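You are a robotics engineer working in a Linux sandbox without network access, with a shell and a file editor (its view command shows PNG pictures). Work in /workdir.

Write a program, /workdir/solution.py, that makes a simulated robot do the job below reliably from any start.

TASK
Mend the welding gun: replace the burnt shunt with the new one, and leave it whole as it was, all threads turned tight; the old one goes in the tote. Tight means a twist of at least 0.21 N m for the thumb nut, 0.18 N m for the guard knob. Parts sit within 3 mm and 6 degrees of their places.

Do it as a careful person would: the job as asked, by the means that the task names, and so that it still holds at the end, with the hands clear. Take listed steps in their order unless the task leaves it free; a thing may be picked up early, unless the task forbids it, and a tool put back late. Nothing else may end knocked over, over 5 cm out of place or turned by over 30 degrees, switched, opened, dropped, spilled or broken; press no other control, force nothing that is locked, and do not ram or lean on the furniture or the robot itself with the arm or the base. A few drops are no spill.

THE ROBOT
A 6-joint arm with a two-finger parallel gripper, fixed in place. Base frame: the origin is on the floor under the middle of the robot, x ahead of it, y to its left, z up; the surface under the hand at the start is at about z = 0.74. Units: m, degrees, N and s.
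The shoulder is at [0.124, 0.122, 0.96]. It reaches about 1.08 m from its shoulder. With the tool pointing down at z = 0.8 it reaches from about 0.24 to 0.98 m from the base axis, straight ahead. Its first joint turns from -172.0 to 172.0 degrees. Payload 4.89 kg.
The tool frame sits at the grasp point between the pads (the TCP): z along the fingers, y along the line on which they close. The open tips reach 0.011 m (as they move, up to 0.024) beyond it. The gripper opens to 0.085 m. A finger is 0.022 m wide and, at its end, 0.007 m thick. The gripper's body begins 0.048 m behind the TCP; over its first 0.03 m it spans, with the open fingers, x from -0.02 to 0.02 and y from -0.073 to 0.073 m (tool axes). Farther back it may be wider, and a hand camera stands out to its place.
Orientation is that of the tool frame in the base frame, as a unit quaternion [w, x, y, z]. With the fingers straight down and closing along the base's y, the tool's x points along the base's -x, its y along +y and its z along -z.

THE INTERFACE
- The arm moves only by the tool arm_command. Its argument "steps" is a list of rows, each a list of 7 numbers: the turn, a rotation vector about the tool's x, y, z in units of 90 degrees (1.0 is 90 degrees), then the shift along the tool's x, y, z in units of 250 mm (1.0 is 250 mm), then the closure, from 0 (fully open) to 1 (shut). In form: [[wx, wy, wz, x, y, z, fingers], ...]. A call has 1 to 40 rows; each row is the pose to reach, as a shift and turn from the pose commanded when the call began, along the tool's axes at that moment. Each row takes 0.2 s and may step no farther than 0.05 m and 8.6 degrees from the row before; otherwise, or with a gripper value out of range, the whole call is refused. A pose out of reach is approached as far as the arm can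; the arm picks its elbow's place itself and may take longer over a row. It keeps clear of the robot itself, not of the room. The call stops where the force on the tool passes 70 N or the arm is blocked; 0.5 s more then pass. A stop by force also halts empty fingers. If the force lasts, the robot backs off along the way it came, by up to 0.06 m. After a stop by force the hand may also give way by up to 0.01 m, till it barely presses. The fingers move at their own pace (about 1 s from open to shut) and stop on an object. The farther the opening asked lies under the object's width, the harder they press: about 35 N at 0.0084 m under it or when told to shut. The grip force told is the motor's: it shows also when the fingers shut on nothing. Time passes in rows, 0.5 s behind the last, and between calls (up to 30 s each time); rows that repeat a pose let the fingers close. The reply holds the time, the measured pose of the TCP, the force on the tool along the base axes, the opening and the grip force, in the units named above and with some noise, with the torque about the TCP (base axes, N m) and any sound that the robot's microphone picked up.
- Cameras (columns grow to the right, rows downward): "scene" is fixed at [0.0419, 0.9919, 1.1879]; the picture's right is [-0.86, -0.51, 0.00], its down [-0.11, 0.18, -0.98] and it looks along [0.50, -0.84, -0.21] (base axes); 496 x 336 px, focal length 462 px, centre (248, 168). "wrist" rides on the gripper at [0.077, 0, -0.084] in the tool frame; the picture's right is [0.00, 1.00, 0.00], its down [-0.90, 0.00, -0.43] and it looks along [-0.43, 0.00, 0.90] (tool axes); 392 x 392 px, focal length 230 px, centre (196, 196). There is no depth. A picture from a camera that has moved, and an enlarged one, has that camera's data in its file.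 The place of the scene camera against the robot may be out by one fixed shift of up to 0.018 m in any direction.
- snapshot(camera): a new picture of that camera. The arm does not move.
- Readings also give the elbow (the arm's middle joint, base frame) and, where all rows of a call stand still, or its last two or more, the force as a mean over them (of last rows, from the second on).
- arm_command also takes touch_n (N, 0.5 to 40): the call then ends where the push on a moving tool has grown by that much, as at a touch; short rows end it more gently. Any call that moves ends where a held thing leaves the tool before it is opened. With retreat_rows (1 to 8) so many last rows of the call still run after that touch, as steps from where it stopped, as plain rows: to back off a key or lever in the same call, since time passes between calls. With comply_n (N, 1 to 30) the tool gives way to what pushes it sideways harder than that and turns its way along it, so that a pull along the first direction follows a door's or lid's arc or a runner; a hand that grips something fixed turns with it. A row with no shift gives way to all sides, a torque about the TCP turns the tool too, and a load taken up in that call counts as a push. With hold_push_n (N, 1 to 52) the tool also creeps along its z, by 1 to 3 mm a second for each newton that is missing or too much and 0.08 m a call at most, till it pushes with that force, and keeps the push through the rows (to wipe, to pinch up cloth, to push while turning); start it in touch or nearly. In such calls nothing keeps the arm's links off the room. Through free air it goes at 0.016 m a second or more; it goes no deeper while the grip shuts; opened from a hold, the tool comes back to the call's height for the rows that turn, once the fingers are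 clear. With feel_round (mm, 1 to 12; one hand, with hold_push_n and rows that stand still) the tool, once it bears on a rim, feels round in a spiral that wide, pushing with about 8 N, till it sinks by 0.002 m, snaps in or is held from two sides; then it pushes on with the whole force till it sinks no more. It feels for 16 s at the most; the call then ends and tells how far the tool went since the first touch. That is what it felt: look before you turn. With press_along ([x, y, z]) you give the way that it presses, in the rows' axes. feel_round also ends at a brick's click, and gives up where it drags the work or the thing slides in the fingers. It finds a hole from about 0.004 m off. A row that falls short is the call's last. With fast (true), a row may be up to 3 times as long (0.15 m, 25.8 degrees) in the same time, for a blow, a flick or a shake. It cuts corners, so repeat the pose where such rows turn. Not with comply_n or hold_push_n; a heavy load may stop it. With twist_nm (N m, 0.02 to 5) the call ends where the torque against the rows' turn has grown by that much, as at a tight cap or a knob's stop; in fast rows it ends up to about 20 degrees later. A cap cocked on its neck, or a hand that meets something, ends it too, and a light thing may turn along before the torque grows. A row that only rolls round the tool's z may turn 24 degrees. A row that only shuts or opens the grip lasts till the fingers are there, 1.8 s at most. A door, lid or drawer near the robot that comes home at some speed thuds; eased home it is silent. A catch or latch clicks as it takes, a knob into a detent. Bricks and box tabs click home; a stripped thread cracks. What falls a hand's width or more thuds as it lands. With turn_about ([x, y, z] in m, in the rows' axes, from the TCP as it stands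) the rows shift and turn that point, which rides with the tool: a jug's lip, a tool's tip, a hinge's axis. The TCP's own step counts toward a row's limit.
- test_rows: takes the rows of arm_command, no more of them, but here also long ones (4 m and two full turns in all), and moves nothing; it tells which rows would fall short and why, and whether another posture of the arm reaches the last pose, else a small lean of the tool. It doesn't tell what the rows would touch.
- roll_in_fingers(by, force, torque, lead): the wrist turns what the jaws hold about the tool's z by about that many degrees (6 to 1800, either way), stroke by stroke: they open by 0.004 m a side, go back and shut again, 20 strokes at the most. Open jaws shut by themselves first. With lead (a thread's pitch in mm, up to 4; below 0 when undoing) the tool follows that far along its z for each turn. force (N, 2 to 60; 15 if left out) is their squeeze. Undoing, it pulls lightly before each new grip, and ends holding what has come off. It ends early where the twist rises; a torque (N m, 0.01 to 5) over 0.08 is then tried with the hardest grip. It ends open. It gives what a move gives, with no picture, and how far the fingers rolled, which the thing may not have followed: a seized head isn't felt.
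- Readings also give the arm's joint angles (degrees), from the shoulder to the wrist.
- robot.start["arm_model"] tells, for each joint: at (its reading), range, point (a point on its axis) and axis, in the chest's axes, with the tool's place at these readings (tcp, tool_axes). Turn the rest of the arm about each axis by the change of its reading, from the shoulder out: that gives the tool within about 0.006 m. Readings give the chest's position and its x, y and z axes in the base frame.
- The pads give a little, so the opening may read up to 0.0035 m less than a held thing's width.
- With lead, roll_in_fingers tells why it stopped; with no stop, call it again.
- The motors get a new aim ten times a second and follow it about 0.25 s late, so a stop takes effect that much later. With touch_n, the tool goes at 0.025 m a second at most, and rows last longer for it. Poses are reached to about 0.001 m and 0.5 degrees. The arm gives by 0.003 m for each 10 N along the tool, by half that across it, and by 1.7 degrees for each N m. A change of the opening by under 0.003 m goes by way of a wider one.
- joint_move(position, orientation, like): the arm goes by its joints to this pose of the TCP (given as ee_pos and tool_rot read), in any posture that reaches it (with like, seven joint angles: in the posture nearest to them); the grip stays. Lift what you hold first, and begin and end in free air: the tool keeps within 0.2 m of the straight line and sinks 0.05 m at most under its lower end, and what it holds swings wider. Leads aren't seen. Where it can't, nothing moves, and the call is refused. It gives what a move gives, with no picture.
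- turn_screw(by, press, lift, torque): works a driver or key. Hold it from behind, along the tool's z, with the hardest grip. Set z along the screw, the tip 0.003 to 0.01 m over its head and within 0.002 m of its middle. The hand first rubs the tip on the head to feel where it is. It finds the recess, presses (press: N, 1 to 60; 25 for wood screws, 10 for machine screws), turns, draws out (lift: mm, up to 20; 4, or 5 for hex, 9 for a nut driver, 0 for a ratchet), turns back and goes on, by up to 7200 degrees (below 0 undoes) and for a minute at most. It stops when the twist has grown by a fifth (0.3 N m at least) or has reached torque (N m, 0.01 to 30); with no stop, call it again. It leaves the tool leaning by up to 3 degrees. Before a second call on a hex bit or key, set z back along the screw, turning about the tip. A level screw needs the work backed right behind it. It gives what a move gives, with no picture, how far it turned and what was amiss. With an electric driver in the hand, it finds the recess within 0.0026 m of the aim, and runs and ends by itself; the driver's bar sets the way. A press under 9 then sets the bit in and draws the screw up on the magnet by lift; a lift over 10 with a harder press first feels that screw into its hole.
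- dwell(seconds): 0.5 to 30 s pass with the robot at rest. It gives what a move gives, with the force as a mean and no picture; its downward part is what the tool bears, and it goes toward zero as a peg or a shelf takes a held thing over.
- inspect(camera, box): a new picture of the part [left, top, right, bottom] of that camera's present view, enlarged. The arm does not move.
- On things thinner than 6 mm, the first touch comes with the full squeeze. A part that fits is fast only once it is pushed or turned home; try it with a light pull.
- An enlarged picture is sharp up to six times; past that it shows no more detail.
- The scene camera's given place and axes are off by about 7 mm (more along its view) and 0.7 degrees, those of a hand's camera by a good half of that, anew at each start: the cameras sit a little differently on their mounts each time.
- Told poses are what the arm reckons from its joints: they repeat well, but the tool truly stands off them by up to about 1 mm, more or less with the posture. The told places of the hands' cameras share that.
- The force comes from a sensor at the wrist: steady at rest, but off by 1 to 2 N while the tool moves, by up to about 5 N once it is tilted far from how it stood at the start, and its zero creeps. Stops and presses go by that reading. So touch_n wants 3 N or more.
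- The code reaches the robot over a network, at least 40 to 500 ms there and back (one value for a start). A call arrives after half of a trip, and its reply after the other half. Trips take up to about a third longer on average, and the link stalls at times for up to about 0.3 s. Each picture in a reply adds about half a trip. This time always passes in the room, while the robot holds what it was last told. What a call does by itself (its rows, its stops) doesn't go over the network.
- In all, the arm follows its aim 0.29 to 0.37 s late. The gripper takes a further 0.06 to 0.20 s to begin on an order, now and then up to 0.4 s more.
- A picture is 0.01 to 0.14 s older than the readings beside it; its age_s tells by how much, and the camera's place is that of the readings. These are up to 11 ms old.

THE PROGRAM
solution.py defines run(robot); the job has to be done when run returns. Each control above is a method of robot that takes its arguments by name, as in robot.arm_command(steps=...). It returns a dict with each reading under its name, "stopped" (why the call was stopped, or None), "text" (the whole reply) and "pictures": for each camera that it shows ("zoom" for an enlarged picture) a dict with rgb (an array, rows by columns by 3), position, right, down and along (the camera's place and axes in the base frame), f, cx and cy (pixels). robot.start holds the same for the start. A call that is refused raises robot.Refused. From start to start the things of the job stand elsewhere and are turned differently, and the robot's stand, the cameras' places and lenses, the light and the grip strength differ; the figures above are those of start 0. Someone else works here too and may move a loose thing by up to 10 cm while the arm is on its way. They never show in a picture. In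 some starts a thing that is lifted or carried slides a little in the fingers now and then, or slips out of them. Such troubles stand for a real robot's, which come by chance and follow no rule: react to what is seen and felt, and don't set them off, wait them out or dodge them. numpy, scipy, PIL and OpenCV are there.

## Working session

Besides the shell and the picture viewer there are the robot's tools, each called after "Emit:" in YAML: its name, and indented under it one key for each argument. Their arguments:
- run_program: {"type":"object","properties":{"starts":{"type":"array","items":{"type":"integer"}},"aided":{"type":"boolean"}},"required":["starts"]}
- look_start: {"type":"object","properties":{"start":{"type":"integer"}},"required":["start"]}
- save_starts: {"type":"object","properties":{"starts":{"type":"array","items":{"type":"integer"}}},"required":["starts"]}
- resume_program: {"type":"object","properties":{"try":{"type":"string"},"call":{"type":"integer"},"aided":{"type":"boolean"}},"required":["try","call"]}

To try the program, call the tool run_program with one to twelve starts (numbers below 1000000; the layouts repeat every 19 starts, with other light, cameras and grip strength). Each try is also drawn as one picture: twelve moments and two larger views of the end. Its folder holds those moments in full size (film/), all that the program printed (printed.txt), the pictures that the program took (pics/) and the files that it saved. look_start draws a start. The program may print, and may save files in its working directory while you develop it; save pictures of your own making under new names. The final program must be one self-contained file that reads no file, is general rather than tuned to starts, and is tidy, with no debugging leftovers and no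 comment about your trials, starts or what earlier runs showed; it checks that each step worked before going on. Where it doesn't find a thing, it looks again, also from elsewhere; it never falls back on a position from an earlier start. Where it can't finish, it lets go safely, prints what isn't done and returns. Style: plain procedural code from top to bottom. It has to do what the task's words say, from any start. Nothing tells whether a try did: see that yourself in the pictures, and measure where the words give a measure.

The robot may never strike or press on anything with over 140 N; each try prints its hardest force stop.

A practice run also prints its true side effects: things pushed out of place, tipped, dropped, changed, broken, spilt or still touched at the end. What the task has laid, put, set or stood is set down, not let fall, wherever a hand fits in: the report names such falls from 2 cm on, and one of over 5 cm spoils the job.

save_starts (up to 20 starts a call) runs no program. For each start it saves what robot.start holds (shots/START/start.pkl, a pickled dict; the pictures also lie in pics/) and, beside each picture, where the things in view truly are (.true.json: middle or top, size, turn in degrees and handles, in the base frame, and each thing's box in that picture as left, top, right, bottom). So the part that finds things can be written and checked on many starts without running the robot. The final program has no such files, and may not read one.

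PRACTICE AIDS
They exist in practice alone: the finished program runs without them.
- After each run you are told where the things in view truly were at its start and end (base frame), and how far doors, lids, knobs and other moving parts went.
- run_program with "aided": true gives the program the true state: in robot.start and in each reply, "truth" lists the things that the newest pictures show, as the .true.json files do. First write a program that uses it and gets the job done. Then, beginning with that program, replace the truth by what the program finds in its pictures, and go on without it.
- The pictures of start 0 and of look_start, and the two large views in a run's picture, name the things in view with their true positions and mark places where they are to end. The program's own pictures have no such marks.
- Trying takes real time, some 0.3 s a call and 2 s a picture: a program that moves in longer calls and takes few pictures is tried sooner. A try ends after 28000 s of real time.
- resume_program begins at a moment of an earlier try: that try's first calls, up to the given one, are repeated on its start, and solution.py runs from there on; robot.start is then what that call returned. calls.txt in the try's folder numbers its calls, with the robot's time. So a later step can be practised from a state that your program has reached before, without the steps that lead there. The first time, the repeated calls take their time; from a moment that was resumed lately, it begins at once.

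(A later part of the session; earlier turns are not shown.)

```bash
cd /workdir/dev; ls; wc -l main.py; sed -n 1,330p main.py
```

```text
base.py
build.sh
cal2.py
drop_lib.py
drops.py
ed.py
ex1.py
ex10.py
ex11.py
ex2.py
ex3.py
ex4.py
ex5.py
ex6.py
ex7.py
ex8.py
ex9.py
exp1.py
exp2.py
exp3.py
exp4.py
expA.py
expB.py
geo.py
harness.py
lay.py
lm.py
main.py
main_v1.py
main_v2.py
main_v3.py
meas.py
meas2.py
mkexp.py
mont.py
off.py
parktest.py
refit.py
resume.py
show.py
stats.py
t1.py
t2.py
t3.py
t4.py
t5.py
t6.py
t7.py
t_edge.py
t_fk.py
t_round.py
1282 main.py
"""Mend the welding gun: take it apart, swap the shunt, and put it together again.

Poses are 4 x 4 matrices in the base frame. A part's frame is at the middle of its underside, x along
its length. The gun's frame is on the bench under the guard's middle, x toward the leaflet.
"""
from types import SimpleNamespace as Record

import cv2
import numpy as np
from numpy.linalg import inv, norm
from scipy.ndimage import maximum_filter1d
from scipy.optimize import differential_evolution, least_squares
from scipy.spatial.transform import Rotation

BENCH_Z = 0.74          # rough height of the bench; the true one is felt
FULL_OPENING = 0.085
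FINGER_REACH = 0.0242   # of the shut fingertips beyond the TCP
CARRY_HEIGHT = 0.15     # above the bench; clears the knob and the guard's posts
FACET = 36              # degrees between the flats of a nut or washer
SWING = 150             # degrees that the wrist rolls to either side on a thread
TRIES = 12
DEBUG = False

# Obstacles in the gun's frame: x from, x to, y from, y to, top.
FIXTURES = [
    (-0.112, 0.130, -0.198, 0.196, 0.010),      # base plate
    (0.020, 0.122, 0.060, 0.172, 0.088),        # transformer
    (-0.097, -0.033, 0.060, 0.175, 0.082),      # cylinder
    (-0.033, 0.020, 0.090, 0.145, 0.062),       # bridge between the two
    (-0.073, -0.057, -0.170, 0.060, 0.058),     # electrodes and piston rod
    (-0.078, 0.120, -0.195, -0.170, 0.070),     # curved arm with its hoses
    (0.060, 0.120, -0.170, -0.140, 0.070),
    (0.093, 0.120, -0.140, 0.060, 0.078),
    (-0.087, -0.043, -0.021, 0.021, 0.070),     # terminal blocks
    (0.043, 0.087, -0.021, 0.060, 0.070),
    (-0.071, -0.059, -0.006, 0.006, 0.098),     # studs
    (0.059, 0.071, -0.006, 0.006, 0.098),
    (-0.008, 0.008, -0.060, -0.044, 0.135),     # the guard's posts
    (-0.008, 0.008, 0.044, 0.060, 0.135),
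    (0.160, 0.600, -0.300, 0.300, 0.090),       # room left for the leaflet, which leans back
    (0.200, 0.600, -0.300, 0.300, 0.270),
]
SEATED_SHUNT = [(-0.082, 0.082, -0.016, 0.016, 0.076), (-0.022, 0.022, -0.016, 0.016, 0.113)]
ROBOT_BODY = (-0.23, 0.23, -0.23, 0.23, 0.9)    # likewise, in the base frame
SHELF = (0.068, 0.105, 0.088)                   # the transformer's flat top, next to the rear stud
LANE = (-0.17, 0.0, 0.0)                        # the bench next to the front stud

now = Record()          # the robot, its last reading, and all that is known of the work


class Setback(Exception):
    """A step did not work out."""


# ---------------------------------------------------------------- geometry

def pose(x=0.0, y=0.0, z=0.0, yaw=0.0):
    return nudge([x, y, z, 0.0, 0.0, np.radians(yaw)])


def nudge(values):
    """The pose for a shift and a rotation vector."""
    result = np.eye(4)
    result[:3, 3] = values[:3]
    result[:3, :3] = Rotation.from_rotvec(values[3:6]).as_matrix()
    return result


def turned(about_x=0.0, about_y=0.0):
    return nudge([0, 0, 0, *np.radians([about_x, about_y, 0])])


def pointing_down(x, y, z, yaw):
    return pose(x, y, z, yaw) @ np.diag([1.0, -1.0, -1.0, 1.0])


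def raised(frame, height):
    return pose(z=height) @ frame


def apply(frame, points):
    return np.asarray(points) @ frame[:3, :3].T + frame[:3, 3]


def heading(frame):
    return np.degrees(np.arctan2(frame[1, 0], frame[0, 0]))


def tilt(frame):
    return np.degrees(np.arccos(min(1.0, abs(frame[2, 2]))))


def apart(a, b):
    return norm(a[:2, 3] - b[:2, 3])


def wrap(angle, period=360):
    return (angle + period / 2) % period - period / 2


def lattice(xs, ys, zs):
    return np.stack(np.meshgrid(xs, ys, zs), -1).reshape(-1, 3)


# ---------------------------------------------------------------- the parts

def circle(x, y, radius, count):
    """Edge points as rows of x, y, outward normal x, y, and the height of the wall below."""
    angles = np.linspace(0, 2 * np.pi, count, endpoint=False)
    cos, sin = np.cos(angles), np.sin(angles)
    return np.column_stack([x + radius * cos, y + radius * sin, cos, sin, 0 * cos])


def sides(start, end, wall, count):
    """Edge points of a straight side (the part lies to its left) and of its three mirror images."""
    along = np.subtract(end, start) / norm(np.subtract(end, start))
    rows = np.array([[*point, along[1], -along[0], wall] for point in np.linspace(start, end, count)])
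    return np.vstack([rows * [sx, sy, sx, sy, 1] for sx in (1, -1) for sy in (1, -1)])


def patches(frame, size):
    """Bits of a box's surface, as rows of a point and the normal there times half the bit's area."""
    rows = []
    for axis in range(3):
        ticks = [(np.arange(count) + 0.5) / count - 0.5 for count in np.ceil(np.divide(size, 0.015))]
        ticks[axis] = (-0.5, 0.5)
        points = apply(frame, lattice(*ticks) * size)
        rows += [[*point, *frame[:3, axis] * np.prod(size) / size[axis] / len(points)] for point in points]
    return rows


def is_warm(rgb):
    return rgb[..., 0] > 1.1 * rgb[..., 2]


def is_yellow(rgb):
    return is_warm(rgb) & (rgb[..., 1] > 0.72 * rgb[..., 0]) & (rgb[..., 1] > 1.15 * rgb[..., 2])


def is_yellow_or_glaring(rgb):
    return is_yellow(rgb) | (rgb[..., :2].min(-1) > 245)


def is_red(rgb):
    return is_warm(rgb) & (rgb[..., 0] > 1.25 * rgb[..., 1])


def is_copper(rgb):
    return is_warm(rgb) & (rgb[..., 0] > 110)


def is_brass(rgb):
    return (rgb[..., 0] > 0.97 * rgb[..., 2]) & (rgb[..., 0] > 110)


def is_steel(rgb):
    return rgb[..., 2] > 1.03 * rgb[..., 0]


def is_grey(rgb):
    return (np.ptp(rgb, axis=-1) < 0.2 * rgb.max(-1) + 8) & (rgb.max(-1) < 170)


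def is_dark(rgb):
    return rgb.max(-1) < 120


def is_brown(rgb):
    return is_dark(rgb) & is_warm(rgb) & (rgb[..., 0] < 3 * rgb[..., 2])


def make_kind(size, top, edges, face, colour, grasp=(0, 0, 0), width=0.0, turns=(0,), **more):
    """top: height of the edges; face: points on the coloured face; grasp: the TCP's x, height and yaw;
    width: the opening when gripped; turns: the yaws in which the part serves equally well;
    skin: patches of its surface; handles: middle, closing line and width of grips for when it lies askew."""
    is_round = len(turns) > 2
    usual = {"pitch": 0.0, "grain": 100, "shut_to": 0.0, "flats": FULL_OPENING,
             "tint": colour,
             "handles": [((0, 0, top / 2), pose(yaw=yaw)[:3, 0], size[0]) for yaw in range(0, 180, 15)]}
    return Record(size=np.array(size), top=top, edges=np.vstack(edges), face=face[:, :2], colour=colour,
                  hold=inv(pointing_down(grasp[0], 0, *grasp[1:])), width=width, turns=turns,
                  is_round=is_round, cells=(0.0004, 0.001) if is_round else (0.002, 0.002), **{**usual, **more})


# pin: how far the stud stands above the seated part's underside; thread: the travel while it is engaged.
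ANY_TURN = range(0, 360, 15)
KNOB = make_kind((0.035, 0.035, 0.023), 0.023, [circle(0, 0, 0.012, 72)], circle(0, 0, 0.0095, 32), is_grey,
                 (0, 0.028, 0), 0.033, ANY_TURN, pin=0.0115, pitch=0.001, thread=0.006, torque=0.38, grain=5)
NUT = make_kind((0.030, 0.030, 0.018), 0.018, [circle(0, 0, 0.0149, 72), circle(0, 0, 0.0041, 36)],
                circle(0, 0, 0.010, 16), is_brass,
                (0, 0.0265, 0), 0.0295, ANY_TURN, pin=0.012, pitch=0.00125, thread=0.0083, torque=0.42, flats=0.0293)
WASHER = make_kind((0.031, 0.031, 0.010), 0.010, [circle(0, 0, 0.0155, 72), circle(0, 0, 0.0045, 36)],
                   circle(0, 0, 0.010, 16), is_steel, (0, 0.025, 0), 0.031, ANY_TURN, pin=0.022,
                   flats=0.0301, shut_to=0.024)
GUARD = make_kind((0.176, 0.132, 0.033), 0.033,
                  [sides((0.088, 0.002), (0.088, 0.026), 0.033, 6), sides((0.084, 0.028), (0.018, 0.028), 0.033, 12),
                   sides((0.014, 0.034), (0.014, 0.064), 0.002, 12), sides((0.012, 0.066), (0.001, 0.066), 0.002, 6)],
                  lattice(np.linspace(-0.08, 0.08, 9), (-0.02, 0, 0.02), 0), is_yellow_or_glaring,
                  (-0.028, 0.028, 0), 0.056, pin=0.014,
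                  skin=np.vstack([patches(pose(z=0.0165), (0.176, 0.056, 0.033)),
                                  *[patches(pose(0, y, 0.032), (0.028, 0.038, 0.002)) for y in (-0.047, 0.047)]]),
                  handles=[((x, 0, 0.016), (0, 1, 0), 0.056) for x in (-0.03, 0.03, -0.06, 0.06)])
SHUNT_SHAPE = ((0.164, 0.032, 0.043), 0.006,
               [sides((0.082, 0.002), (0.082, 0.014), 0.006, 6), sides((0.080, 0.016), (0.038, 0.016), 0.006, 12),
                circle(0.065, 0, 0.0049, 20), circle(-0.065, 0, 0.0049, 20)],
               lattice((-0.076, -0.054, -0.044, 0.044, 0.054, 0.076), (-0.01, 0, 0.01), 0))
SHUNT_BODY = {"skin": np.vstack([*[patches(pose(x, 0, 0.003), (0.066, 0.032, 0.006)) for x in (-0.049, 0.049)],
                                 *[patches(pose(z=0.021) @ turned(about_y=angle) @ pose(z=0.019), (0.013, 0.032, 0.006))
                                   for angle in np.linspace(-117, 117, 7)]]),
              "handles": [((0, 0, 0.024), (1, 0, 0), 0.044), ((0, 0, 0.034), (0, 1, 0), 0.032),
                          *[((x, 0, 0.003), line, width) for x in (-0.02, 0.02, -0.04, 0.04, -0.065, 0.065)
                            for line, width in [((0, 1, 0), 0.032), ((0, 0, 1), 0.006)][:1 + (abs(x) > 0.03)]]],
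              "pin": 0.028}
NEW_SHUNT = make_kind(*SHUNT_SHAPE, is_copper, (0, 0.037, 90), 0.043, (0, 180), **SHUNT_BODY)
BURNT_SHUNT = make_kind(*SHUNT_SHAPE, is_dark, (0, 0.037, 90), 0.043, (0, 180), tint=is_brown, **SHUNT_BODY)
TOTE = make_kind((0.206, 0.106, 0.035), 0.035,
                 [sides((0.103, 0.004), (0.103, 0.050), 0.035, 10), sides((0.100, 0.053), (0.004, 0.053), 0.035, 18)],
                 lattice(np.linspace(-0.09, 0.09, 9), (-0.04, 0.04), 0), is_red)
TOTE_FLOOR = 0.004

# Name, kind, and seat in the gun's frame.
PARTS = [
    ("knob", KNOB, (0, -0.052, 0.121)),
    ("guard", GUARD, (0, 0, 0.088)),
    ("front nut", NUT, (-0.065, 0, 0.086)),
    ("rear nut", NUT, (0.065, 0, 0.086)),
    ("front washer", WASHER, (-0.065, 0, 0.076)),
    ("rear washer", WASHER, (0.065, 0, 0.076)),
    ("burnt shunt", BURNT_SHUNT, (0, 0, 0.070)),
    ("new shunt", NEW_SHUNT, (0, 0, 0.070)),
    ("tote", TOTE, (0, 0, 0)),
]


def corners(kind):
    return lattice((-0.5, 0.5), (-0.5, 0.5), (0, 1)) * kind.size


# ---------------------------------------------------------------- moving the arm

def note(reading):
    w, x, y, z = reading["tool_rot"]
    now.reading = reading
    now.tool = nudge([*reading["ee_pos"], *Rotation.from_quat([x, y, z, w]).as_rotvec()])
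    return reading


def command(rows, **options):
    """Run rows of turn (degrees) and shift (m); tell whether they were stopped."""
    steps = [[*(np.divide(row[:3], 90)), *(np.divide(row[3:], 0.25)), now.closure] for row in rows]
    stopped = note(now.robot.arm_command(steps=np.array(steps).tolist(), **options))["stopped"]
    if now.held is not None:
        if stopped:
            note(now.robot.arm_command(steps=[[0, 0, 0, 0, 0, 0, now.closure]] * 4))
        if now.reading["opening"] < now.grip - 0.004:
            part, now.held = now.held, None
            part.place, part.lost = pose(*now.tool[:2, 3], now.gun[2, 3], heading(now.tool @ now.hold)), True
            set_opening(open_width(part.kind))
            command([[0, 0, 0, 0, 0, -0.003]] * 3)
            raise Setback(f"the {part.name} slipped out of the fingers")
    return bool(stopped)


def set_opening(width):
    now.closure = float(np.clip(1 - width / FULL_OPENING, 0, 1))
    command([[0] * 6])


def wrist_angle(tool):
    """The last joint's angle with the tool pointing down at this pose."""
    x, y = tool[:2, 3] - now.shoulder[:2]
    first_joint = np.degrees(np.arctan2(y, x) - np.arcsin(0.134 / max(np.hypot(x, y), 0.2)))
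    return wrap(first_joint + 180 - heading(tool))


def spare_reach(tool):
    wrist = apply(tool, (0, 0, -0.242)) - now.shoulder
    return np.hypot(np.sqrt(0.815 ** 2 - wrist[2] ** 2) + 0.1, 0.127) - norm(wrist[:2])


def leaning(tool):
    """Far out, the hand leans about its closing line, by as little as leaves some reach to spare."""
    if spare_reach(tool) > 0.015:
        return tool
    return max((tool @ turned(about_y=angle) for angle in range(-30, 31, 3)),
               key=lambda option: min(spare_reach(option), 0.015) - 0.0005 * tilt(option))


def within_reach(tool):
    outward = tool[:2, 3] - now.shoulder[:2]
    return pose(*(outward / norm(outward) * min(0.0, spare_reach(tool)))) @ tool


def move(goal, step=0.04, pivot=(0, 0, 0), **options):
    """Take the pivot straight to its place at the goal, rolling the way that the wrist's range allows."""
    for _ in range(5):
        start = now.tool
        roll_by = wrap(heading(goal) - heading(start))
        roll_by += 360 * round((now.reading["joint angles"][6] - roll_by - wrist_angle(goal)) / 360)
        lean = Rotation.from_matrix((pose(yaw=-roll_by) @ goal @ inv(start))[:3, :3]).as_rotvec()
        origin, shift = apply(start, pivot), apply(goal, pivot) - apply(start, pivot)
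        count = 1 + int(max(norm(shift) / step, (abs(roll_by) + np.degrees(norm(lean))) / 8))
        limit = 20 if abs(roll_by) > 160 else 38
        rows = []
        for share in np.arange(1, min(count, limit) + 1) / count:
            between = pose(yaw=share * roll_by) @ nudge([0, 0, 0, *(share * lean)]) @ start
            between[:3, 3] = origin + share * shift - between[:3, :3] @ pivot
            relative = inv(start) @ between
            rows.append([*Rotation.from_matrix(relative[:3, :3]).as_rotvec(degrees=True), *relative[:3, 3]])
        if command(rows + rows[-1:] * 2, **options):
            return True
        if count <= limit:
            break
    return False


def go(goal, **options):
    """A move that should meet nothing."""
    if move(within_reach(goal), **options):
        now.blocked.append(now.tool)
        raise Setback("the hand met something on its way")


def lower(goal):
    """Move gently toward the goal; tell whether something was touched."""
    return move(goal, step=0.002, touch_n=4)


def roll(angle, climb, **options):
    """Roll anticlockwise as seen from above while climbing."""
```

```bash
cd /workdir/dev; sed -n 330,720p main.py
```

```text
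    """Roll anticlockwise as seen from above while climbing."""
    count = 1 + int(abs(angle) / 23.5)
    rows = [[0, 0, -angle * share, 0, 0, -climb * share] for share in np.arange(1, count + 1) / count]
    return command(rows + rows[-1:], **options)


def carry_height(goal=None):
    """High enough for the guard's posts; a small part that stays on one side of them need only clear its stud."""
    part = now.held
    if part is None:
        return now.gun[2, 3] + CARRY_HEIGHT + FINGER_REACH
    if goal is not None and part.kind.is_round:
        sides = [(inv(now.gun) @ end)[0, 3] for end in (now.tool, goal)]
        if min(sides) > 0.06 or max(sides) < -0.06:
            return part.seat[2, 3] + part.kind.pin + 0.007 + now.hold[2, 3]
    hang = now.tool[2, 3] - apply(now.tool @ now.hold, corners(part.kind))[:, 2].min()
    return now.gun[2, 3] + CARRY_HEIGHT + max(FINGER_REACH, hang)


def rise():
    if now.tool[2, 3] < carry_height() - 0.005:
        go(raised(now.tool, carry_height() - now.tool[2, 3]))


def travel(goal):
    """Go up, across on the side away from the leaflet, and gently down to the goal."""
    if apart(now.tool, goal) > 0.01 or abs(wrap(heading(goal) - heading(now.tool))) > 10:
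        height = max(carry_height(goal), now.tool[2, 3], goal[2, 3])
        ends = [raised(end, height - end[2, 3]) for end in (now.tool, goal)]
        clear = [pose(*(now.gun[:2, 0] * min(0.0, 0.07 - (inv(now.gun) @ end)[0, 3]))) @ end for end in ends]
        for waypoint in (ends[0], *clear, ends[1]):
            if norm(within_reach(waypoint) - now.tool) > (0.004 if waypoint is ends[0] else 0.02):
                go(waypoint)
    if goal[2, 3] < min(carry_height(), now.tool[2, 3]) - 0.005:
        go(goal, step=0.005, touch_n=8)
    elif norm(within_reach(goal) - now.tool) > 0.003:
        go(goal)


# ---------------------------------------------------------------- keeping clear

def hand_points(width):
    """Points on the underside of the fingers, knuckles, body, camera and wrist, in the tool's frame."""
    finger = width / 2 + np.array([0.0, 0.01])
    return np.vstack([lattice((-0.011, 0, 0.011), [*finger, *-finger], 0.022),
                      lattice(np.linspace(-0.015, 0.015, 4), np.linspace(-1, 1, 12) * (width / 2 + 0.035), -0.01),
                      lattice(np.linspace(-0.022, 0.022, 5), np.linspace(-0.075, 0.075, 14), -0.04),
                      lattice(np.linspace(-0.04, 0.04, 8), np.linspace(-0.06, 0.06, 11), -0.07),
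                      lattice(np.linspace(0.05, 0.11, 6), np.linspace(-0.03, 0.03, 6), -0.06),
                      lattice((-0.05, 0.05), (-0.05, 0, 0.05), (-0.1, -0.15, -0.2, -0.25))])


def clearance(points, ignoring=(), fixtures=FIXTURES):
    """How far the points keep from the fixtures and the loose things; below zero where they intrude."""
    groups = [(now.gun, fixtures), (np.eye(4), [ROBOT_BODY])]
    for part in now.parts.values():
        if part.place is not None and not part.on_gun and part.name not in ignoring:
            x, y, top = part.kind.size
            groups.append((part.place, [(-x / 2, x / 2, -y / 2, y / 2, top)]))
    least = 1.0
    for frame, boxes in groups:
        x, y, z = apply(inv(frame), points).T
        for x0, x1, y0, y1, top in boxes:
            least = min(least, np.max([x0 - x, x - x1, y0 - y, y - y1, z - top], axis=0).min())
    return least


def open_width(kind):
    return kind.width + 0.017


def open_for(part):
    if abs(now.reading["opening"] - open_width(part.kind)) > 0.003:
        rise()
        set_opening(open_width(part.kind))


def ease(part, place, tool, width):
    """How well this tool pose serves for the part at this place: by the hand's room, the wrist, and past mishaps."""
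    level = apply(place, corners(part.kind))[:, 2].min() - now.gun[2, 3]
    fixtures = FIXTURES if part.name.endswith("shunt") else FIXTURES + SEATED_SHUNT
    fixtures = [box for box in fixtures if box[4] > level + 0.004 and norm((place - part.seat)[:3, 3]) > 0.01]
    room = clearance(apply(tool, hand_points(width)), (part.name, now.aside), fixtures)
    blocked = sum(apart(tool, old) < 0.02 and abs(wrap(heading(tool) - heading(old))) < 25 for old in now.blocked)
    wrist = abs(wrist_angle(tool))
    return (min(room, 3 * room, 0.01) + min(spare_reach(tool), 0.0) - 0.03 * blocked - (wrist > 165) - 1e-5 * wrist
            - 2e-5 * abs(wrap(heading(tool) - now.work_yaw)))


def hand_pose(part, place, hold):
    """Of the tool poses that have the part at this place, the one with room for the hand."""
    return max((leaning(place @ pose(yaw=turn) @ inv(hold)) for turn in part.kind.turns),
               key=lambda tool: ease(part, place, tool, open_width(part.kind)))


def free_spot(part):
    """A place on the bench near the gun, within reach and with room all round; the lane is kept for washers."""
    outline = lattice(np.linspace(-0.5, 0.5, 9), np.linspace(-0.5, 0.5, 7), 0) * part.kind.size
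    hand = apply(inv(part.kind.hold), hand_points(open_width(part.kind)))
    best, best_merit = None, -np.inf
    for x, y, _ in lattice(np.arange(-0.33, 0.3, 0.02), np.arange(-0.52, 0.53, 0.02), 0):
        place = pose(*apply(now.gun, (x, y, 0)), now.work_yaw)
        off_lane = np.hypot(x - LANE[0], y - LANE[1])
        merit = 1.5 * min(0.2, apart(place, now.parts["new shunt"].place)) - np.hypot(x, y)
        merit = -4 * off_lane if part.kind is WASHER else merit - (off_lane < 0.1 + part.kind.size[1] / 2)
        merit -= sum(apart(place, tool) < 0.06 for tool in now.blocked)
        if (merit + 0.32 < best_merit or (x > 0.08 and abs(y) < 0.42)
                or spare_reach(raised(place @ inv(part.kind.hold), 0.05)) < 0.015):
            continue
        room = min(clearance(apply(place, outline), (part.name,)) - 0.012,
                   clearance(apply(place, hand), (part.name,)))
        if room > 0.008 and merit + 8 * min(room, 0.04) > best_merit:
            best, best_merit = place, merit + 8 * min(room, 0.04)
    if best is None:
        raise Setback(f"there is no room on the bench for the {part.name}")
    return best


# ---------------------------------------------------------------- seeing

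def make_view(picture):
    told = np.eye(4)
    told[:3, :3] = Rotation.from_matrix(np.column_stack([picture[k] for k in ("right", "down", "along")])).as_matrix()
    told[:3, 3] = picture["position"]
    image = np.asarray(picture["rgb"], np.float32)
    return Record(told=told, camera=told, image=image, seen=np.ones(image.shape[:2], np.float32),
                  f=picture["f"], centre=np.array([picture["cx"], picture["cy"]]) - 0.5)


def project(view, points, camera=None):
    local = apply(inv(view.camera if camera is None else camera), points)
    return view.centre + view.f * local[..., :2] / np.maximum(local[..., 2:], 1e-3)


def sample(image, pixels):
    x, y = np.moveaxis(np.clip(pixels, -1e4, 1e4).astype(np.float32), -1, 0)
    return cv2.remap(image, x, y, cv2.INTER_LINEAR)


def hide(view, points):
    hull = cv2.convexHull(np.clip(project(view, points), -1e4, 1e4).astype(np.int32))
    cv2.fillConvexPoly(view.seen, hull, 0.0)


def hand_view(picture, tool, opening):
    """A view from the wrist camera, with the hand masked out."""
    view = make_view(picture)
    view.camera = view.told @ now.camera_error
    half, tip = opening / 2, FINGER_REACH - 2.4 * max(0.0, opening - 0.012) ** 2
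    finger = lattice((-0.012, 0.012), (half, half + 0.012), (tip, tip - 0.04))
    knuckle = np.vstack([lattice((-0.012, 0.012), (half + 0.002, half + 0.038), tip - 0.041),
                         lattice(0.012, (0.4 * half, 0.09), -0.06)])
    palm = lattice((-0.02, 0.02), (0, 0.02), (-0.048, -0.08))
    for points in (finger, knuckle, palm):
        for side in (1, -1):
            hide(view, apply(tool, points * [1, side, 1]))
    return view


def look(at=None, radius=0.0):
    """A new wrist view, enlarged round the point `at` if one is given."""
    if at is None:
        picture = now.robot.snapshot(camera="wrist")["pictures"]["wrist"]
    else:
        camera = now.tool @ now.mount @ now.camera_error
        size = now.lens.image.shape[0]
        half = min(size / 2, now.lens.f * radius / apply(inv(camera), at)[2])
        middle = np.clip(project(now.lens, at, camera), half, size - half)
        box = [int(value) for value in (*(middle - half), *(middle + half))]
        picture = now.robot.inspect(camera="wrist", box=box)["pictures"]["zoom"]
    now.tool = make_view(picture).told @ inv(now.mount)
    return hand_view(picture, now.tool, now.reading["opening"])


def trace(view, kind, place, reach):
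    """Search across the outline, up to reach pixels, for the picture's edges.

    Gives the model points that met one, the pixels and normals there, and how many points are in view.
    """
    xy, outward, wall = kind.edges[:, :2], kind.edges[:, 2:4], kind.edges[:, 4]
    facing = ((apply(inv(place), view.camera[:3, 3])[:2] - xy) * outward).sum(1) > 0
    points = np.column_stack([xy, kind.top - wall * facing])
    pixels = project(view, apply(place, points))
    along = project(view, apply(place, points + 1e-4 * np.column_stack([-outward[:, 1], outward[:, 0], 0 * wall])))
    normals = (along - pixels)[:, ::-1] * [1, -1] / np.maximum(norm(along - pixels, axis=1, keepdims=True), 1e-9)
    offsets = np.arange(-reach - 1, reach + 1.01, 0.25)
    lines = pixels[:, None] + offsets[:, None] * normals[:, None]
    profile = sample(cv2.GaussianBlur(view.image, (0, 0), 0.7), lines)
    slope, offsets = norm(profile[:, 4:] - profile[:, :-4], axis=2), offsets[2:-2]
    crests = slope * (slope >= maximum_filter1d(slope, 9, axis=1))
    crests[:, [0, -1]] = 0.0
    peak = np.argmax(crests / (crests + 20) * np.exp(-(offsets / reach) ** 2), axis=1)
    strength = crests[np.arange(len(peak)), peak]
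    weights = np.clip(slope - 0.6 * strength[:, None], 0, None) * (abs(offsets - offsets[peak, None]) < 1.8)
    found = pixels + normals * ((weights @ offsets) / (weights.sum(1) + 1e-9))[:, None]
    visible = sample(view.seen, lines[:, len(offsets) // 2 - 4:len(offsets) // 2 + 9]).min(1) > 0.99
    good = visible & (strength > 4)
    return points[good], found[good], normals[good], visible.sum()


def misfit(view, place, traced, camera=None):
    points, found, normals, _ = traced
    return ((project(view, apply(place, points), camera) - found) * normals).sum(1)


def pixels_per_metre(view, place):
    return view.f / max(apply(inv(view.camera), place[:3, 3])[2], 0.03)


def refine(view, kind, place, free):
    """Fit the outline to the picture; also give the shares of it that lie on edges and that are in view.

    A part lying level may shift and yaw; a free one may also rise and tilt.
    """
    spread = np.array([0.01, 0.01, 0.01, 0.1, 0.1, 0.1])
    loose = np.array([True, True, free, free, free, not kind.is_round])
    scale = pixels_per_metre(view, place)
    tolerance = max(0.8, 0.0004 * scale)
    face = raised(np.eye(4), kind.top)

    def moved(values):
        change = np.zeros(6)
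        change[loose] = values * spread[loose]
        return place @ face @ nudge(change) @ inv(face)

    values = np.zeros(loose.sum())
    for reach in np.linspace(max(3.0, 2.0 * kind.cells[1] * scale), 2 * tolerance, 4):
        traced = trace(view, kind, moved(values), reach)
        if len(traced[0]) < 0.25 * len(kind.edges):
            return place, 0.0, 0.0
        values = least_squares(lambda v: np.append(misfit(view, moved(v), traced), v), values,
                               loss="cauchy", f_scale=reach / 4).x
    on_edges = np.sum(abs(misfit(view, moved(values), traced)) < tolerance)
    return moved(values), on_edges / traced[3], traced[3] / len(kind.edges)


def candidates(view, kind, near, radius, swing):
    """The likeliest level places within radius and swing (degrees) of `near`, by outline and colour."""
    cell = float(np.clip(1.5 / pixels_per_metre(view, near), *kind.cells))
    margin = int(norm(kind.size[:2]) / 2 / cell) + 2
    span = int(radius / cell)
    axis = np.arange(-span - margin, span + margin + 1) * cell
    level = pose(*near[:3, 3], heading(near))
    pixels = project(view, apply(level, lattice(axis, axis, kind.top))).reshape(len(axis), len(axis), 2)
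    blur = max(0.5, 0.5 * cell * pixels_per_metre(view, near))
    flat = sample(cv2.GaussianBlur(view.image, (0, 0), blur), pixels)
    seen = cv2.erode(sample(view.seen, pixels), np.ones((5, 5))) > 0.99
    slope = (cv2.Sobel(flat, -1, 1, 0) + 1j * cv2.Sobel(flat, -1, 0, 1)) / 8
    doubled = (slope ** 2).sum(-1)      # the doubled angle makes light-to-dark and dark-to-light alike
    smooth = 1 / (1 + abs(doubled) / kind.grain ** 2)
    doubled /= abs(doubled) + (1 + 0.025 * flat.mean(-1)) ** 2
    features = np.dstack([doubled.real, doubled.imag, kind.colour(flat) * smooth]).astype(np.float32)
    features[~seen] = 0.0

    yaws = [0] if kind.is_round else np.arange(-swing, swing + 1, 2.5)
    best = np.full((2 * span + 1, 2 * span + 1), -1.0)
    best_yaw = np.zeros_like(best)
    for yaw in yaws:
        turn = np.exp(1j * np.radians(yaw))
        normal = (kind.edges[:, 2:4] @ [1, 1j] * turn) ** 2
        template = np.zeros((2 * margin + 1, 2 * margin + 1, 3), np.float32)
        for channel, (points, weight) in enumerate([(kind.edges, 0.7 * normal.real), (kind.edges, 0.7 * normal.imag),
                                                    (kind.face, 0.3)]):
            spots = points[:, :2] @ [1, 1j] * turn / cell + margin * (1 + 1j)
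            np.add.at(template, (np.rint(spots.imag).astype(int), np.rint(spots.real).astype(int), channel),
                      weight / len(points))
        score = cv2.matchTemplate(features, template, cv2.TM_CCORR)
        best_yaw[score > best] = yaw
        best = np.maximum(best, score)

    places = []
    for _ in range(4):
        _, score, _, (column, row) = cv2.minMaxLoc(best)
        if score > (0.4 if kind.is_round else 0.3):
            places.append((score, level @ pose((column - span) * cell, (row - span) * cell, 0,
                                               best_yaw[row, column])))
        cv2.circle(best, (column, row), 5 if kind.is_round else 10, -1.0, -1)
    return places


def find(view, part, near, radius, swing=90, lifts=(0.0,)):
    """The part's place in this view, or None. With several lifts to try, its height and tilt are measured too."""
    kind = part.kind
    others = [other.place for other in now.parts.values()
              if other.kind.is_round and not other.on_gun and other is not part and other is not now.held]
    found = [candidate for lift in lifts for candidate in candidates(view, kind, raised(near, lift), radius, swing)]
    best, best_merit = None, np.interp(radius, (0.012, 0.2), (1.2, 1.5))
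    for score, guess in sorted(found, key=lambda candidate: -candidate[0])[:6]:
        if kind.is_round and not part.on_gun and any(norm((guess - other)[:3, 3]) < 0.015 for other in others):
            continue
        place, support, in_view = refine(view, kind, guess, len(lifts) > 1)
        if in_view > (0.55 if kind.is_round else 0.4) and min(1.0, score / in_view) + support > best_merit:
            best, best_merit = place, min(1.0, score / in_view) + support
    return best


def look_closely(part, near, radius, lifts=(0.0,)):
    """Find a part that is expected within radius of a place close under the hand."""
    if part.kind.is_round:
        view = look(apply(near, (0, 0, part.kind.top)), radius + 0.022)
    else:
        view = look()
    if now.held is not None and now.held is not part:
        hide(view, apply(now.tool @ now.hold, corners(now.held.kind)))
    return find(view, part, near, radius, 20, lifts)


def seek(part, looks=7):
    """Look for a thing on the bench: from above where it was last seen, then from higher up and round about."""
    last = apply(inv(now.gun), part.place[:3, 3])
    near = pose(*part.place[:2, 3], now.gun[2, 3], heading(part.place))
    for dx, dy, height in [(0, 0, 0.21), (0, 0, 0.32), (-0.12, 0.15, 0.3), (-0.12, -0.15, 0.3),
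                           (0.1, -0.2, 0.32), (0.1, 0.2, 0.32), (-0.2, 0, 0.3)][:looks]:
        x = last[0] + dx if height > 0.31 else min(last[0] + dx, 0.07)
        travel(leaning(pointing_down(*apply(now.gun, (x, last[1] + dy, height)), now.work_yaw)))
        view = look()
        if now.held is not None:
            hide(view, apply(now.tool @ now.hold, corners(now.held.kind)))
        place = find(view, part, near, 1.2 * height)
        if place is not None:
            part.place = place
            return True
    return False


def overview(ends):
    """Four views from high above, in a zigzag along the way between two points."""
    middle = pose(*ends.mean(0)[:2], now.gun[2, 3], now.work_yaw)
    half = 0.1 + abs(apply(inv(middle), ends[0])[1])
    views = []
    for x, y in zip((-0.05, 0.03, -0.05, 0.03), np.linspace(-half, half, 4)):
        travel(middle @ pointing_down(x, y, 0.35, 0))
        views.append(look())
    return views


def picture_way(part, place, destination):
    """Picture the way that a part is about to go, so as to see where it ends up should it fall."""
    open_for(part)
    ends = np.array([place[:3, 3], destination[:3, 3]])
    return Record(ends=ends, place=place, views=overview(ends))


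def evidence(part, old, new):
    """How much each pixel of the new view, unlike the old, seems to show the part: from 0 to 1."""
    rows, columns = np.indices(new.seen.shape)
    rays = np.dstack([(np.dstack([columns, rows]) - new.centre) / new.f, np.ones(rows.shape)])
    pixels = project(old, apply(new.camera, 0.42 * rays))
    was = sample(old.image, pixels)
    new.seen *= sample(old.seen, pixels) > 0.99
    present = new.image * np.median(was[new.seen > 0] / (new.image[new.seen > 0] + 1))
    low, high = cv2.erode(was, np.ones((3, 3))), cv2.dilate(was, np.ones((3, 3)))
    surely, or_shadow = (np.maximum(present - high, shade * low - present).max(-1) for shade in (0.75, 1.0))
    changed = np.float32(0.75 * np.clip(surely / 20 - 0.25, 0, 1) + 0.25 * np.clip(or_shadow / 25 - 0.2, 0, 1))
    outline = project(new, apply(part.memory.place, corners(part.kind) * [1.1, 1.1, 1]))
    cv2.fillConvexPoly(changed, cv2.convexHull(outline.astype(np.int32)), float(not part.kind.is_round))
    return changed * new.seen * (part.kind.is_round or part.kind.tint(new.image))


def likely_points(part, views, maps):
    """The points, likeliest first, on which the evidence of the views agrees."""
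    axis, heights = np.arange(-0.4, 0.4, 0.003), np.arange(0.005, 0.15, 0.005)
    grid = (lattice(axis, axis, heights) + [*part.memory.ends.mean(0)[:2], now.gun[2, 3]]).reshape(len(axis), -1, 3)
    blur = 4 if part.kind.is_round else 12
    score = sum(np.sqrt(sample(cv2.GaussianBlur(shown, (0, 0), blur), project(view, grid)))
                for view, shown in zip(views, maps))
    points = []
    while score.max() > 1.0 and len(points) < 3:
        points.append(grid[np.unravel_index(np.argmax(score), score.shape)])
        score[norm(grid[..., :2] - points[-1][:2], axis=-1) < 0.03] = 0.0
    return points


def fit_silhouettes(kind, views, maps, point):
    """The pose, any way up, in which the part's shape covers the most of its silhouettes and the least beside."""
    fields = []
    for view, shown in zip(views, maps):
        mask = cv2.morphologyEx(np.uint8(shown > 0.4), cv2.MORPH_OPEN, np.ones((2, 2)), anchor=(0, 0))
        outside = cv2.distanceTransform(1 - mask, cv2.DIST_L2, 3)
        fields.append(view.seen * (1.7 / (outside + 1) - 0.7))
    middle = np.array([0, 0, kind.size[2] / 2])

    def cost(values):
        turns = Rotation.from_euler("xyz", values[3:].T, degrees=True).as_matrix()
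        points = values[:3].T[:, None] + (kind.skin[:, :3] - middle) @ turns.transpose(0, 2, 1)
        covered = 0.0
        for view, field in zip(views, fields):
            sight = (view.camera[:3, 3] - point) / norm(view.camera[:3, 3] - point)
            covered += (abs(sight @ turns @ kind.skin[:, 3:].T) * sample(field, project(view, points))).sum(1)
        return np.clip(now.gun[2, 3] - points[..., 2].min(1), 0, None) - covered
```

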